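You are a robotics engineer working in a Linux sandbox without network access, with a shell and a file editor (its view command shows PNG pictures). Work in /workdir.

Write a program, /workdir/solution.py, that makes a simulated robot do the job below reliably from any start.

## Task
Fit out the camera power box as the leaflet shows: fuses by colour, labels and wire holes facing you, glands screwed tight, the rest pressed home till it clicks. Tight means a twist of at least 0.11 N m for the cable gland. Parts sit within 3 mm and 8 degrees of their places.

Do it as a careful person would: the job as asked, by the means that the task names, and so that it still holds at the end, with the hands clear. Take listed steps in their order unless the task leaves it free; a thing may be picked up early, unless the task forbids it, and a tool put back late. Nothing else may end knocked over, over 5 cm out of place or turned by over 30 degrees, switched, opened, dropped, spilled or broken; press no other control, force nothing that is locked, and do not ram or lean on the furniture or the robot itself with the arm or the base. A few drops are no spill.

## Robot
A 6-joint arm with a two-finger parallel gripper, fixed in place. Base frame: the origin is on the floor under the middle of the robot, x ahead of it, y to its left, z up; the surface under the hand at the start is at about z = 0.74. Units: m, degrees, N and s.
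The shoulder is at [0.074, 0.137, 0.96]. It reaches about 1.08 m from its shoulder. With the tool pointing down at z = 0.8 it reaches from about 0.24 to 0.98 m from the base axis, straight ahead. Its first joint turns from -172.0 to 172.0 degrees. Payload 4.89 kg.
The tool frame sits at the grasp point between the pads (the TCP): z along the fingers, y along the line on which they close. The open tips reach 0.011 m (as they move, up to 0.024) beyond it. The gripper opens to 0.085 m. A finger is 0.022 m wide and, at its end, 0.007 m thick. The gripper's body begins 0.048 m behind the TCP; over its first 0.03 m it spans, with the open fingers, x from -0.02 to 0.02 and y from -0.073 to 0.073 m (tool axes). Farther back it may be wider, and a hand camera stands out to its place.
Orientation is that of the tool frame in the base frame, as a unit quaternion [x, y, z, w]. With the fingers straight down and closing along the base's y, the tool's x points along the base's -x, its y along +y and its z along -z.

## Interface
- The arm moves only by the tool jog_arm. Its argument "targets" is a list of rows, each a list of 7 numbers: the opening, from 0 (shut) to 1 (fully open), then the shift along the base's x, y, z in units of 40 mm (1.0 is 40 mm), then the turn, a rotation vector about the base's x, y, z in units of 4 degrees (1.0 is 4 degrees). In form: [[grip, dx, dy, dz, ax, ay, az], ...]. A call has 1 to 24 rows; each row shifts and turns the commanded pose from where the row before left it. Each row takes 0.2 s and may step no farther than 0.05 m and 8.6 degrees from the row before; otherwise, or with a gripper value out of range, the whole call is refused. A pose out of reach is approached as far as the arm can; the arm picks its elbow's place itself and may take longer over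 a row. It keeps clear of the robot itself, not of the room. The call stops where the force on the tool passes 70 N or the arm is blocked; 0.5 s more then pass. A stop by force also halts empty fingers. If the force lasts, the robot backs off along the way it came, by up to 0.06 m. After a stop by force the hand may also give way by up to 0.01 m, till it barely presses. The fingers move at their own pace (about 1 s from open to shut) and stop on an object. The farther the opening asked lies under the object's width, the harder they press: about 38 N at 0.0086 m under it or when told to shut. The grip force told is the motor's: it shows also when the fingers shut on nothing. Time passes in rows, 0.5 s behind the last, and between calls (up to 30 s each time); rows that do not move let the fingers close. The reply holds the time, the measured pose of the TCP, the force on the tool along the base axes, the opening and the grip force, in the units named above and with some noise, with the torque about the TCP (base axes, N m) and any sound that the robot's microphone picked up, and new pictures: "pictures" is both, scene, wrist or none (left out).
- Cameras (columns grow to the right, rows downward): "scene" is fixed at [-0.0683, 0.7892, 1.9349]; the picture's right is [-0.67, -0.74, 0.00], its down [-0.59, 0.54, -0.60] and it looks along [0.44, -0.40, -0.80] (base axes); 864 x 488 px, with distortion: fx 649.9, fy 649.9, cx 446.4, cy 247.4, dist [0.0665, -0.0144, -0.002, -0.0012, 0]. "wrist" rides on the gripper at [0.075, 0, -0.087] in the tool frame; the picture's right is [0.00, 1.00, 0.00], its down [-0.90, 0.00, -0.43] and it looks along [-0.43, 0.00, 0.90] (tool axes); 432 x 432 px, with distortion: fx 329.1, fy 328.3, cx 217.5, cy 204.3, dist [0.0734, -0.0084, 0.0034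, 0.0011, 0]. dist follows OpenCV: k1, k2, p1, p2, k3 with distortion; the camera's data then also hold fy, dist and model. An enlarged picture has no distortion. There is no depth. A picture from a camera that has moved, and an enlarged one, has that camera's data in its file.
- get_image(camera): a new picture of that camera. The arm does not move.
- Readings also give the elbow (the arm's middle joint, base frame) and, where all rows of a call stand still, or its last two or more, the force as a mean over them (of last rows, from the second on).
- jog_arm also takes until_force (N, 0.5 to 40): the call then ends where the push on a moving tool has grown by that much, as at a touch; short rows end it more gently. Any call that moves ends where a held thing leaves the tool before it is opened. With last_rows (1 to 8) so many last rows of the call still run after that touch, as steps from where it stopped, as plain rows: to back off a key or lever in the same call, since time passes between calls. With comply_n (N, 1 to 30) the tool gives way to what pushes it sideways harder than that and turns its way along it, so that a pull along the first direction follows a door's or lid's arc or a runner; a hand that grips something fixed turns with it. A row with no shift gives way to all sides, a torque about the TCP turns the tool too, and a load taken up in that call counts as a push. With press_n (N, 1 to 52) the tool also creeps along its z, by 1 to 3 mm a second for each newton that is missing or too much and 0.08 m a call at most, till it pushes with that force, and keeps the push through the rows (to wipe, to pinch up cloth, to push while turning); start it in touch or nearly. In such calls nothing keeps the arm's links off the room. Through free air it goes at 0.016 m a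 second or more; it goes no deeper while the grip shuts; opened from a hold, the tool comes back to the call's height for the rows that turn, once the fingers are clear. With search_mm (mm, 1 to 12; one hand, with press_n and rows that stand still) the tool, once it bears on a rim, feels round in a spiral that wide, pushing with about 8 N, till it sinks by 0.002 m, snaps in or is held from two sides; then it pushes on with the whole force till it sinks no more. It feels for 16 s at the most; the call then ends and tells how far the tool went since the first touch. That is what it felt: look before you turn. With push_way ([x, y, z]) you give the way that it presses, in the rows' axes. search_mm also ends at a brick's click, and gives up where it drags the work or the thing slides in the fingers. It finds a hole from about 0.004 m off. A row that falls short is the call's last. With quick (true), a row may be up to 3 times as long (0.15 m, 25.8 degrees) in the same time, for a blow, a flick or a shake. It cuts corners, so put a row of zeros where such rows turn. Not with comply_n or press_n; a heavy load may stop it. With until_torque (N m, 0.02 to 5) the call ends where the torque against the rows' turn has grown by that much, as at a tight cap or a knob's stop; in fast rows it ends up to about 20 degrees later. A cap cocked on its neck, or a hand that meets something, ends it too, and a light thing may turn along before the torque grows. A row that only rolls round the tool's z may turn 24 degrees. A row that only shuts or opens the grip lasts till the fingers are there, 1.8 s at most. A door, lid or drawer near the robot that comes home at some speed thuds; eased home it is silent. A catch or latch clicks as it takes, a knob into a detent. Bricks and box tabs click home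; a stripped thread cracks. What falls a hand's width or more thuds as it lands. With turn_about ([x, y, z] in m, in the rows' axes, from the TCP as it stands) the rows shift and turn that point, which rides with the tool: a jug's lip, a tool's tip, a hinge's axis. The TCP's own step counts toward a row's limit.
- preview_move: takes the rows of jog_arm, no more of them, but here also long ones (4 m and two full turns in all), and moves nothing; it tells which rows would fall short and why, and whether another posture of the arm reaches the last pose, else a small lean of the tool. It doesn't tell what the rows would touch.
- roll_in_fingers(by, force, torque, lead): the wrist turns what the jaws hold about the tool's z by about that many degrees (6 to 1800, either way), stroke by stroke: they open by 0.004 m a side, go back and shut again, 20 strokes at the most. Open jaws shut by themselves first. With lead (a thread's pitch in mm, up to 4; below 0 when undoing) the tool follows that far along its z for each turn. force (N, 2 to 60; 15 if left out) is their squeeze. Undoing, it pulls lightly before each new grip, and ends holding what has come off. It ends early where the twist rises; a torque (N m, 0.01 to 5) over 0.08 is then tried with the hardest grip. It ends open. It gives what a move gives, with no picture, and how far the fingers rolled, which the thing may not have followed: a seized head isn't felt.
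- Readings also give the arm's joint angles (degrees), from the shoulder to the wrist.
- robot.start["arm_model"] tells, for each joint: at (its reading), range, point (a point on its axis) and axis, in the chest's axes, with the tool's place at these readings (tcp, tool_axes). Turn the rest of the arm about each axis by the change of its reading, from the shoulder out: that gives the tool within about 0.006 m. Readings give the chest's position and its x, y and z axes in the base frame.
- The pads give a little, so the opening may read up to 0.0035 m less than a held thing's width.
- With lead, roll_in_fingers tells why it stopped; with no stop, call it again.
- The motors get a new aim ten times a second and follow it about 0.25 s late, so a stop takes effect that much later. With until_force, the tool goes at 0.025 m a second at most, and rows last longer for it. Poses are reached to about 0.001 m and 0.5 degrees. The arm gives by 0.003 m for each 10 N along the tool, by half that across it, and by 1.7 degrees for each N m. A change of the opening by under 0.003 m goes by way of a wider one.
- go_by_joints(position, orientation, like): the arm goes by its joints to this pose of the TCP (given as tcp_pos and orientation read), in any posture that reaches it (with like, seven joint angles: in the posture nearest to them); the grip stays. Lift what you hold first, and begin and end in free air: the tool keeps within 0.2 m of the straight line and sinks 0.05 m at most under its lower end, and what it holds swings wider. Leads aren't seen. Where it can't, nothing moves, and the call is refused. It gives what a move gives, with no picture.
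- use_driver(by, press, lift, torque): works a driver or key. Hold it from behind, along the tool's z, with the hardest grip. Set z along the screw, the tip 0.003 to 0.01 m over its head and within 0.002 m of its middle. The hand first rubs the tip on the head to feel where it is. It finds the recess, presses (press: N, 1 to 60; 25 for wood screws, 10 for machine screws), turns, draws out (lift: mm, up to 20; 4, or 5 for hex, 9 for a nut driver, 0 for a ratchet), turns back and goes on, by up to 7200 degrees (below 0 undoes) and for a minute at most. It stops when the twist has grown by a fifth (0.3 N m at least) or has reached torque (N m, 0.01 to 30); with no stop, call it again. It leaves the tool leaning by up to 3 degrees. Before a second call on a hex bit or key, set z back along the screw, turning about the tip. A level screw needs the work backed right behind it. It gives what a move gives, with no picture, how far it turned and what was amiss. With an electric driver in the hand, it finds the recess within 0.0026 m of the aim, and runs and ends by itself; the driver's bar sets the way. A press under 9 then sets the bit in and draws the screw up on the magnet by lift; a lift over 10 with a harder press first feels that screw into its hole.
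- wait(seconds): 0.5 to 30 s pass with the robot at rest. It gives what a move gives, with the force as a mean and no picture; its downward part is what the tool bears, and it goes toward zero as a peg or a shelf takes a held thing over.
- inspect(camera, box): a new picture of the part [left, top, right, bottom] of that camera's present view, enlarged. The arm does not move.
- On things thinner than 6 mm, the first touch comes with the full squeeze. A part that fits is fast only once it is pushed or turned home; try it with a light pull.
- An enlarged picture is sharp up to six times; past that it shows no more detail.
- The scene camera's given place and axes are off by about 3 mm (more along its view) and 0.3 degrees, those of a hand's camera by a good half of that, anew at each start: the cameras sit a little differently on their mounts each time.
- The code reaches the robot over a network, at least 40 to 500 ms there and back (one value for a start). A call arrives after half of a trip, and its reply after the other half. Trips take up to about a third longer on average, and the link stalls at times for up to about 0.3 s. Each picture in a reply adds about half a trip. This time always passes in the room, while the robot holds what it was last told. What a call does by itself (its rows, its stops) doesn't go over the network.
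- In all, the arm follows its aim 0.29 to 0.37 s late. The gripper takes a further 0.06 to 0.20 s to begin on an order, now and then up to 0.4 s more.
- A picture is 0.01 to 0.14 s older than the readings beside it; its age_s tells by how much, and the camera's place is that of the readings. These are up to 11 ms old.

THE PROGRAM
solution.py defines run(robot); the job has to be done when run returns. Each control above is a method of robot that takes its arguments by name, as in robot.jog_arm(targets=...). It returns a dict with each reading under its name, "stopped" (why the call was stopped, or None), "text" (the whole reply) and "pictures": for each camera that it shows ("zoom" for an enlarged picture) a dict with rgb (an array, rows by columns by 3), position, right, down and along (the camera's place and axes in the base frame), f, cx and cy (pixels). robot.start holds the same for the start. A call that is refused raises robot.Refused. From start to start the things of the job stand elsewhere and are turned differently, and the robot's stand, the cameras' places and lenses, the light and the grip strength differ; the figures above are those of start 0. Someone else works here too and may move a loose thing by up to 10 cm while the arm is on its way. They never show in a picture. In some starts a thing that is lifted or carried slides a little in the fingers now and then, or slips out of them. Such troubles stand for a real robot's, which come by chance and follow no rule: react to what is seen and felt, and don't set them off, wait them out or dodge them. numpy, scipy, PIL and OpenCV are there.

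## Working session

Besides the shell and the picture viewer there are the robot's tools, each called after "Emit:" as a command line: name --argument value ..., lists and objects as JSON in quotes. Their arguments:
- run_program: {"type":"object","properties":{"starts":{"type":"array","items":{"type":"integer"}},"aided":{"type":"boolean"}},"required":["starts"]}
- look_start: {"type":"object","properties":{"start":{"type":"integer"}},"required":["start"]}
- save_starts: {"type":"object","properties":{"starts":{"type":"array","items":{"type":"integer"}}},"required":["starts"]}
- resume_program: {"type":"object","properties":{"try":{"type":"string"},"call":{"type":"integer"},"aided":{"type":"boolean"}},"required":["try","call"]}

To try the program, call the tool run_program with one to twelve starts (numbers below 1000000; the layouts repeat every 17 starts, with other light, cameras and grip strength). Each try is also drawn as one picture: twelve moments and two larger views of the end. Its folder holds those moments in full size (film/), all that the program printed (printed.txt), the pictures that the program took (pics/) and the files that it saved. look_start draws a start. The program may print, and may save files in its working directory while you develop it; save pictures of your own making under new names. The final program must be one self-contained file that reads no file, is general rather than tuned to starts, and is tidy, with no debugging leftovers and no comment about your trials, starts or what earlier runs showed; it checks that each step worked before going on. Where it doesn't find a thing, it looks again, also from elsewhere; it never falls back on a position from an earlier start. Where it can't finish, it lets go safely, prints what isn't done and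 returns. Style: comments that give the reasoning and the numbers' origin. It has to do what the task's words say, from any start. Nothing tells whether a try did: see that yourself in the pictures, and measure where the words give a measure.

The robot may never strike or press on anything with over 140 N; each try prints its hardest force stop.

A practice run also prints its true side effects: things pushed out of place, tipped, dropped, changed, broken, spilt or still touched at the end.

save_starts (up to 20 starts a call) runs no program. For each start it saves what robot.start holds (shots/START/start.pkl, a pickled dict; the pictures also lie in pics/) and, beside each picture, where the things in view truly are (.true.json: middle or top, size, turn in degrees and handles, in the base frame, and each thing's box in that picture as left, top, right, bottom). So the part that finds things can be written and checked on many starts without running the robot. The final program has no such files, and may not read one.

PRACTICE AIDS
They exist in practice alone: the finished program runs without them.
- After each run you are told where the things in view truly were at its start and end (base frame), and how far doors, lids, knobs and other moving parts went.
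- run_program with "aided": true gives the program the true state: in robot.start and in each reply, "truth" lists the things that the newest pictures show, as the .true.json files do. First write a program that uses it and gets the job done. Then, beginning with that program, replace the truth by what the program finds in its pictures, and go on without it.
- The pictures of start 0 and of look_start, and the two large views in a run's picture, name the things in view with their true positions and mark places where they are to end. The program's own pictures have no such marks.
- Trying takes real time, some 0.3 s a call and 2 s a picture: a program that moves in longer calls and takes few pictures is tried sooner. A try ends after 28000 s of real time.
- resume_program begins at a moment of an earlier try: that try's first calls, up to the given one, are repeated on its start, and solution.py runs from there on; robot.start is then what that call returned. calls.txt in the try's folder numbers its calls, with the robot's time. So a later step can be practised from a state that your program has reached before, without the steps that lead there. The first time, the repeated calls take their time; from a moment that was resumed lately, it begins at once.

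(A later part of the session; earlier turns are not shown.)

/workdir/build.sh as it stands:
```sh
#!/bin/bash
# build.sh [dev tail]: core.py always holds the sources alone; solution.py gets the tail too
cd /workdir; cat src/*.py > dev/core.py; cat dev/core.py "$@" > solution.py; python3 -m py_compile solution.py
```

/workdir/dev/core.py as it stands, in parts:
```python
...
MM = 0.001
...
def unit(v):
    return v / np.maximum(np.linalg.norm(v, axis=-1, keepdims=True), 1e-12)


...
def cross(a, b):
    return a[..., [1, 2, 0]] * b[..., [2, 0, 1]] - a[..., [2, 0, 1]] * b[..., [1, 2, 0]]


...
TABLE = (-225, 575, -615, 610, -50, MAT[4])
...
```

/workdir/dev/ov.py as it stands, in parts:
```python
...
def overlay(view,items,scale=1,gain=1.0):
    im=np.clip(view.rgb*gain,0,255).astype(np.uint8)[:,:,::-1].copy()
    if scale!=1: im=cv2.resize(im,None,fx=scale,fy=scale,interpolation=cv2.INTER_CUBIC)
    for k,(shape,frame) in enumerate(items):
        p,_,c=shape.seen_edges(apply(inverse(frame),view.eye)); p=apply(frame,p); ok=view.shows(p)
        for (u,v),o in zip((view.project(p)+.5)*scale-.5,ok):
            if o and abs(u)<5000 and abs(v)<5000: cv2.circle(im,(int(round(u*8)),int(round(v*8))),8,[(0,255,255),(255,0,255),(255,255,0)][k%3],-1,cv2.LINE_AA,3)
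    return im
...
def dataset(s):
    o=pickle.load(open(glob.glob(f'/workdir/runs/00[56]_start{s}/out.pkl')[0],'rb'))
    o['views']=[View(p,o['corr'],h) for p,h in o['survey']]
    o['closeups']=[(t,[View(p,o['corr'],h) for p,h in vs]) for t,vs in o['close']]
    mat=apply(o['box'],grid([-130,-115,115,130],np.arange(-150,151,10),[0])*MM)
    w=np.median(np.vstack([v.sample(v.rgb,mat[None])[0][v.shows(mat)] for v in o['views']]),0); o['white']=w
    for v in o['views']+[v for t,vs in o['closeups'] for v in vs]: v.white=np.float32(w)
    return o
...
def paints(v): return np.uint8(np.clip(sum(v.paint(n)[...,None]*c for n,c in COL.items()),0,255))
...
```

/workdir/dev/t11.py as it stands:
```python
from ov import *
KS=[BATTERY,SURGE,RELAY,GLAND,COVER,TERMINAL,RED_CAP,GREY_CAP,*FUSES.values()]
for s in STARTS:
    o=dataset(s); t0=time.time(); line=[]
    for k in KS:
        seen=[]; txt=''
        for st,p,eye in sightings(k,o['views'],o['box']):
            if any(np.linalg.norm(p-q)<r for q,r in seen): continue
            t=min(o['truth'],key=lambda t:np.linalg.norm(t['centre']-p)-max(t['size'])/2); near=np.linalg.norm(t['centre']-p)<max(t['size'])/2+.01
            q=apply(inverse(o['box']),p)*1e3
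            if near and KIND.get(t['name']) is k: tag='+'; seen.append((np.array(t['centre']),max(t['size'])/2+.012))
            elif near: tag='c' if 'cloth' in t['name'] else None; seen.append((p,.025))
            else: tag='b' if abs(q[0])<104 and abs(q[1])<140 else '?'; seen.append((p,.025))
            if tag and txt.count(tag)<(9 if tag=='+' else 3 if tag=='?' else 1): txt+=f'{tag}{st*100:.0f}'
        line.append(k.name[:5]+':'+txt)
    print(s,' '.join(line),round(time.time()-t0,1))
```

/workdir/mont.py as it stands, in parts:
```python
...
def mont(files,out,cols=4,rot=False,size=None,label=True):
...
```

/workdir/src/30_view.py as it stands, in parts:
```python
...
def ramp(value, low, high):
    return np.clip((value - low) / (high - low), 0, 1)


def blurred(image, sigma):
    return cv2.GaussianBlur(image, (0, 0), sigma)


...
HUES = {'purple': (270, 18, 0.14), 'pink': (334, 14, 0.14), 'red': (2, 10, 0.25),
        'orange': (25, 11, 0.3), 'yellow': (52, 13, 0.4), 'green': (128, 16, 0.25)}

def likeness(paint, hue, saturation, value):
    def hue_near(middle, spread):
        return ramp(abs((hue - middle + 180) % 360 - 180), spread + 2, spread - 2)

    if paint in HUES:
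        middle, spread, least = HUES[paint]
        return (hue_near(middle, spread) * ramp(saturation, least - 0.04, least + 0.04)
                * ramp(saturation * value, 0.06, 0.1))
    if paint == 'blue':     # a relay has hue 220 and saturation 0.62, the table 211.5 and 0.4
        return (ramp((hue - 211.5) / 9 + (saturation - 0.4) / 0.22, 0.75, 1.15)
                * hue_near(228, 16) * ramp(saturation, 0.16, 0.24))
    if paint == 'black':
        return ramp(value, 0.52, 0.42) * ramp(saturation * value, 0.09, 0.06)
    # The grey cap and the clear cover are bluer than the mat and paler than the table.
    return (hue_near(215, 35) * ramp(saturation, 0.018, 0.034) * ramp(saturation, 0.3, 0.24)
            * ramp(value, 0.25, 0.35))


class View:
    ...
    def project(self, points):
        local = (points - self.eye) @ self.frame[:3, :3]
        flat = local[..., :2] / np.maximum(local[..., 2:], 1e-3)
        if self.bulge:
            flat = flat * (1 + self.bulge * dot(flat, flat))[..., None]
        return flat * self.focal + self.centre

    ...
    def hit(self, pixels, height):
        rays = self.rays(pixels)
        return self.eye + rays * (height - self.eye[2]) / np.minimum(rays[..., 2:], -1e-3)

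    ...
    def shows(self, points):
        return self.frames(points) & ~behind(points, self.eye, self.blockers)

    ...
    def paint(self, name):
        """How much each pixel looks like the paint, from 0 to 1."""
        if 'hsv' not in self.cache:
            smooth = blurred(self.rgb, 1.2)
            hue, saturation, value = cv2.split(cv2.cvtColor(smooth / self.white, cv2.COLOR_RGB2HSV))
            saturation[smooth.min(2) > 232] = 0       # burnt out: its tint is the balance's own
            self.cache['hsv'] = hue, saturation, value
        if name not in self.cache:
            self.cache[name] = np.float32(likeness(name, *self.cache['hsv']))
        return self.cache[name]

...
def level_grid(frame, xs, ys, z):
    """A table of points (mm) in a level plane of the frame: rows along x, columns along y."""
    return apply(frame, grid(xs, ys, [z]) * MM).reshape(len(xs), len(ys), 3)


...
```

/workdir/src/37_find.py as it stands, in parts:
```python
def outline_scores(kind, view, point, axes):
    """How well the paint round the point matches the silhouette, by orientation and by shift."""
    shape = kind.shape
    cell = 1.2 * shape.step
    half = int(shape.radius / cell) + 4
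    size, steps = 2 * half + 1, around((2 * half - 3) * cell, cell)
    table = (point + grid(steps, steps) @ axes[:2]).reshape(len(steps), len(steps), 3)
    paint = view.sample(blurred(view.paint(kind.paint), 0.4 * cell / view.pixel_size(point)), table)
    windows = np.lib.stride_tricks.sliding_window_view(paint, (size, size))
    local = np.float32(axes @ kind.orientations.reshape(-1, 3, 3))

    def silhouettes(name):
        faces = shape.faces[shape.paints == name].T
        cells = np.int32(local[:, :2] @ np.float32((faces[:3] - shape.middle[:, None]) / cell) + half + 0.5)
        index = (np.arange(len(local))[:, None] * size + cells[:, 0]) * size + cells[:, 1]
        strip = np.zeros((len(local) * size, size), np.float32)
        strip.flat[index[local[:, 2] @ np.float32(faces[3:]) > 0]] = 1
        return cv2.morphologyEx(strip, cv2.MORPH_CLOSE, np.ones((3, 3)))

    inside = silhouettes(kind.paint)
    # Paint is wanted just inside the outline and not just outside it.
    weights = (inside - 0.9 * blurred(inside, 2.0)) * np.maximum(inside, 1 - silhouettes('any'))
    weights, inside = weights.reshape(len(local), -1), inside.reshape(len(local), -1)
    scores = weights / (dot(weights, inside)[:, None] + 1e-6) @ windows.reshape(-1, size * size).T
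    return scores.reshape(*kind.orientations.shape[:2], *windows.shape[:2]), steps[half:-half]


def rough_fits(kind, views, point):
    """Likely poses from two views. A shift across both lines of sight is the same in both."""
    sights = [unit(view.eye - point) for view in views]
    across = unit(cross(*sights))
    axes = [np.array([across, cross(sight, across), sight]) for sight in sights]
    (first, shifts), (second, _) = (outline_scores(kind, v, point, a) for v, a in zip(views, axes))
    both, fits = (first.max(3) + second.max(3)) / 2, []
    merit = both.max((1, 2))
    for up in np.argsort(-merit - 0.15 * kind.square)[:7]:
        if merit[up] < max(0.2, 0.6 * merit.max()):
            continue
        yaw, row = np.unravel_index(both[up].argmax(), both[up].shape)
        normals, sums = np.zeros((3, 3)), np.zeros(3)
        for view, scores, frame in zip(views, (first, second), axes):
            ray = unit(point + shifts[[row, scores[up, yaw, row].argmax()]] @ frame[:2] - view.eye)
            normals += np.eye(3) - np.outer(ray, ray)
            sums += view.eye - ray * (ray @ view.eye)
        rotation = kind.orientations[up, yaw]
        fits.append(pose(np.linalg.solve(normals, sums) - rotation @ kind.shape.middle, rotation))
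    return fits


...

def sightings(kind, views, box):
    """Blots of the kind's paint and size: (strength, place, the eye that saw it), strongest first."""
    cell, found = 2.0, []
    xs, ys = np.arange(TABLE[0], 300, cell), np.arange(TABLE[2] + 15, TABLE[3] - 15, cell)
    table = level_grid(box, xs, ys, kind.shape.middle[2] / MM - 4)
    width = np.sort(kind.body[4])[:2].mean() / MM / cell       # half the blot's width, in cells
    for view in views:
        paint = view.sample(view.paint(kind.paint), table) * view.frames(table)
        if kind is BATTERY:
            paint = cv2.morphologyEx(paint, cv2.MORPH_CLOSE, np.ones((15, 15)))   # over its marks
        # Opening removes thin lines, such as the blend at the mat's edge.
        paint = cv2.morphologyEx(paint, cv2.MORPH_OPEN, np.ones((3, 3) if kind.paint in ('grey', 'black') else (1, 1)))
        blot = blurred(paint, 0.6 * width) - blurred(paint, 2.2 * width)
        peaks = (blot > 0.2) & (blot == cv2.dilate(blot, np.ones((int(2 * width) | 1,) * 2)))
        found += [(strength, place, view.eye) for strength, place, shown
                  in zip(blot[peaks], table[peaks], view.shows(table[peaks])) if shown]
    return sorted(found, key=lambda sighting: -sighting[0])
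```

```bash
cd /workdir && python3 - <<'E'
s=open('src/30_view.py').read()
old=s[s.index("def likeness"):s.index("    if paint == 'blue':")]
new='''def likeness(paint, hue, saturation, value, red_clipped):
    def hue_near(middle, spread):
        off = (hue - middle + 180) % 360 - 180
        if paint in ('pink', 'orange', 'yellow'):   # a clipped red channel pushes the hue from red
            off = np.where(red_clipped & (off * (180 - middle) > 0), off / 6, off)
        return ramp(abs(off), spread + 2, spread - 2)

    if paint in HUES:
        middle, spread, least = HUES[paint]
        return (hue_near(middle, spread) * ramp(saturation, least - 0.04, least + 0.04)
                * ramp(saturation * value, 0.06, 0.1))
'''
s=s.replace(old,new)
s=s.replace("""    if paint == 'black':
        return ramp(value, 0.52, 0.42) * ramp(saturation * value, 0.09, 0.06)
""","""    if paint == 'black':    # shadows are as dark, but yellowish on the mat and blue on the table
        shadow = hue_near(50, 50) * ramp(saturation, 0.04, 0.08) * ramp(value, 0.2, 0.28)
        return ramp(value, 0.56, 0.46) * ramp(saturation - 0.02 / (value + 0.01), 0.2, 0.12) * (1 - shadow)
""")
s=s.replace("self.cache['hsv'] = hue, saturation, value\n","self.cache['hsv'] = hue, saturation, value, smooth[..., 0] > 247\n").replace("smooth.min(2) > 232","smooth.min(2) > 240")
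open('src/30_view.py','w').write(s)
s=open('src/37_find.py').read()
s=s.replace("def outline_scores(kind, view, point, axes):","def outline_scores(kind, orientations, view, point, axes):")
s=s.replace("axes @ kind.orientations.reshape","axes @ orientations.reshape").replace("scores.reshape(*kind.orientations.shape","scores.reshape(*orientations.shape")
s=s.replace("    (first, shifts), (second, _) = (outline_scores(kind, v, point, a) for v, a in zip(views, axes))","    (first, shifts), (second, _) = (outline_scores(kind, kind.orientations, view, point, frame)\n                                    for view, frame in zip(views, axes))")
s=s[:s.index("def sightings")]+'''def sightings(kind, views, box):
    """Blots of the kind's paint and outline, as (strength, place, eye), the strongest first."""
    cell, found = 2.5, []
    xs, ys = np.arange(TABLE[0], 300, cell), np.arange(TABLE[2] + 15, TABLE[3] - 15, cell)
    table = level_grid(box, xs, ys, kind.shape.middle[2] / MM - 4)
    width = np.sort(kind.body[4])[:2].mean() / MM / cell       # half the blot's width, in cells
    for view in views:
        pixels = np.float32(view.project(table))
        paint = cv2.remap(view.paint(kind.paint), pixels, None, cv2.INTER_LINEAR)
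        blot = blurred(paint, 0.8 * width) - blurred(paint, 2.2 * width)
        peaks = table[(blot > 0.15) & (blot == cv2.dilate(blot, np.ones((int(2 * width) | 1,) * 2)))]
        for place in peaks[view.shows(peaks)]:
            sight = unit(view.eye - place)
            axes = np.array([unit(cross(X, sight)), unit(cross(sight, cross(X, sight))), sight])
            scores, shifts = outline_scores(kind, kind.orientations[kind.square], view, place, axes)
            best = np.unravel_index(scores.argmax(), scores.shape)
            place = place + shifts[list(best[2:])] @ axes[:2]
            found.append((scores.max(), view.hit(view.project(place), table[0, 0, 2]), view.eye))
    return sorted(found, key=lambda sighting: -sighting[0])


'''
open('src/37_find.py','w').write(s)
E
./build.sh; cd dev; export OMP_NUM_THREADS=1 OPENBLAS_NUM_THREADS=1; python3 t11.py; cat > t8.py <<'E'
from ov import *
ims=[]
o=dataset(4); vs=[o['views'][k] for k in (5,6)]+[v for t,vs in o['closeups'] if 'pink' in t['name'] or 'orange' in t['name'] for v in vs]
o=dataset(12); vs+=[o['views'][k] for k in (2,5)]+[v for t,vs in o['closeups'] if 'relay' in t['name'] or 'batt' in t['name'] for v in vs]
for i in range(0,12,6): ims+=[overlay(v,[]) for v in vs[i:i+6]]+[paints(v) for v in vs[i:i+6]]
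mont(ims,'../v/a.png',6,size=280)
E
python3 t8.py
```

```text
0 batte:+70b66?29?18?18 surge:+72?65?62?60 relay:+84+79 gland:?78?72b70?40 fuse :+83?64?64?41b28 termi:+80+76+67+64b62+61?59?56?55 red c:+82b55 grey :?81b60?51?49 purpl:+81+81b73 pink :+81b63 red f:+80b67 orang:+78b70 2.8
1 batte:b68+64?20?19?18 surge:+72?65?63?60 relay:+81+77 gland:?79?78b70?55 fuse :+87b63?57?42?32 termi:+80+77+76+66+65b64?58?55?55 red c:+83b55 grey :?78b61?60?43 purpl:+81+80b67 pink :+73b65 red f:+82b67 orang:+78b69 2.5
2 batte:+71b68?21?17?16 surge:+70?65?64?59 relay:+82+75 gland:?72+71b70?30?23 fuse :+87b65?52?30?26 termi:+81+79+68+67b66?59?56?54+53 red c:+73b53 grey :?76b61?59?39 purpl:+79+79b67 pink :+77b66 red f:+80b64 orang:+77b75 2.6
3 batte:b67+62?18?17?16 surge:+77?64?63?60 relay:+79+55 gland:?75?72b70?26 fuse :+88?51?43?32b19 termi:+79+79+74+73b66+65?59?56?55 red c:+83?61b48 grey :?73?61b60?54 purpl:+79+76b68 pink :+81b56 red f:+74b57 orang:+81?69?67?63b57 2.7
4 batte:b68+66?16?16?15 surge:+80?66?62?61 relay:+85+80 gland:?75?71b69?29 fuse :+89?67?56?55 termi:+74+74+72b64+62?58?56?55+48 red c:+84b48 grey :?80b61?61?59 purpl:+79+76b65 pink :+66b58 red f:+81b58 orang:?72?70?65b65+60 2.9
5 batte:+68b67?18?18?17 surge:+80?65?65?60 relay:+79+79 gland:?74b70?69?30 fuse :+89?55?29?25b25 termi:+81+77+76+76b68+61?59?55?55 red c:+69b55 grey :?77b60?57?47 purpl:+83+81b67 pink :+79b70 red f:+77b65 orang:+76b69 2.7
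6 batte:b67+67?19?18?17 surge:+77?64?61?61 relay:+84+72 gland:?76?73b70?16 fuse :+90?77b66?61?58 termi:+79+75+74+66b64?60+59?55?55 red c:+71b53 grey :?79?57?51b50 purpl:+78+75b67 pink :+75b65 red f:+78b64 orang:+82b70 2.8
7 batte:b68+64?20?19?18 surge:+83?62?62?61 relay:+79+77 gland:?74?72b68?24 fuse :+87?52b50?30?22 termi:+80+79+73b63+61?58?56+54?54 red c:+82b49 grey :?79b65?62?35 purpl:+80+78b66 pink :+75b68 red f:+77b57 orang:+79b72?12 2.6
8 batte:b68+62?18?16?16 surge:+78?62?60?60 relay:+81+80 gland:b70?69?68?26 fuse :+89?77b66?54?38 termi:+74+74+74+65+64b64?61?56?55 red c:+69b53 grey :?80b57?46?43 purpl:+79+78b64 pink :+74b70 red f:+80b62 orang:+77b74?11 2.6
9 batte:b68+64?35?29?20 surge:+77?63?61?60 relay:+83+79 gland:?74?73b70?25 fuse :+89?79?76?72b67 termi:+77+76+73+68+66b64?60?55?54 red c:+73b51 grey :?77b71?58?57 purpl:+79+78b66 pink :+75b70 red f:+79b60 orang:+76b71?12 3.1
10 batte:b67+64?64?62?30 surge:+84?64?63?60 relay:+77+73 gland:?74?71b69?56 fuse :+87?75?75?74b59 termi:+74+66b63+60+59?58+58?54?54 red c:+81b53 grey :?82?71?62b61 purpl:+79+76b67 pink :+77b69 red f:+78b63 orang:b76+74 2.9
12 batte:b67+63?24?17?15 surge:+75?62?62?61 relay:+65+63 gland:?75?70b69?31 fuse :+88?62b61?59?36 termi:+79+77+74+68+65b64?59?56?55 red c:+80?62b48 grey :b70?66?62?53 purpl:+82+81b68 pink :+77b66 red f:+81b61 orang:+76b68?44?13 2.8
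15 batte:b66+61?21?19?19 surge:+78?62?60?59 relay:+78+68 gland:?74b70?68?24 fuse :+89?68b67?41?35 termi:+79+78+78+75b64?62+60?55?54 red c:+82b51 grey :?79b61?42?39 purpl:+81+71b66 pink :+80b68 red f:+80b59 orang:+79b69?14 2.7
```

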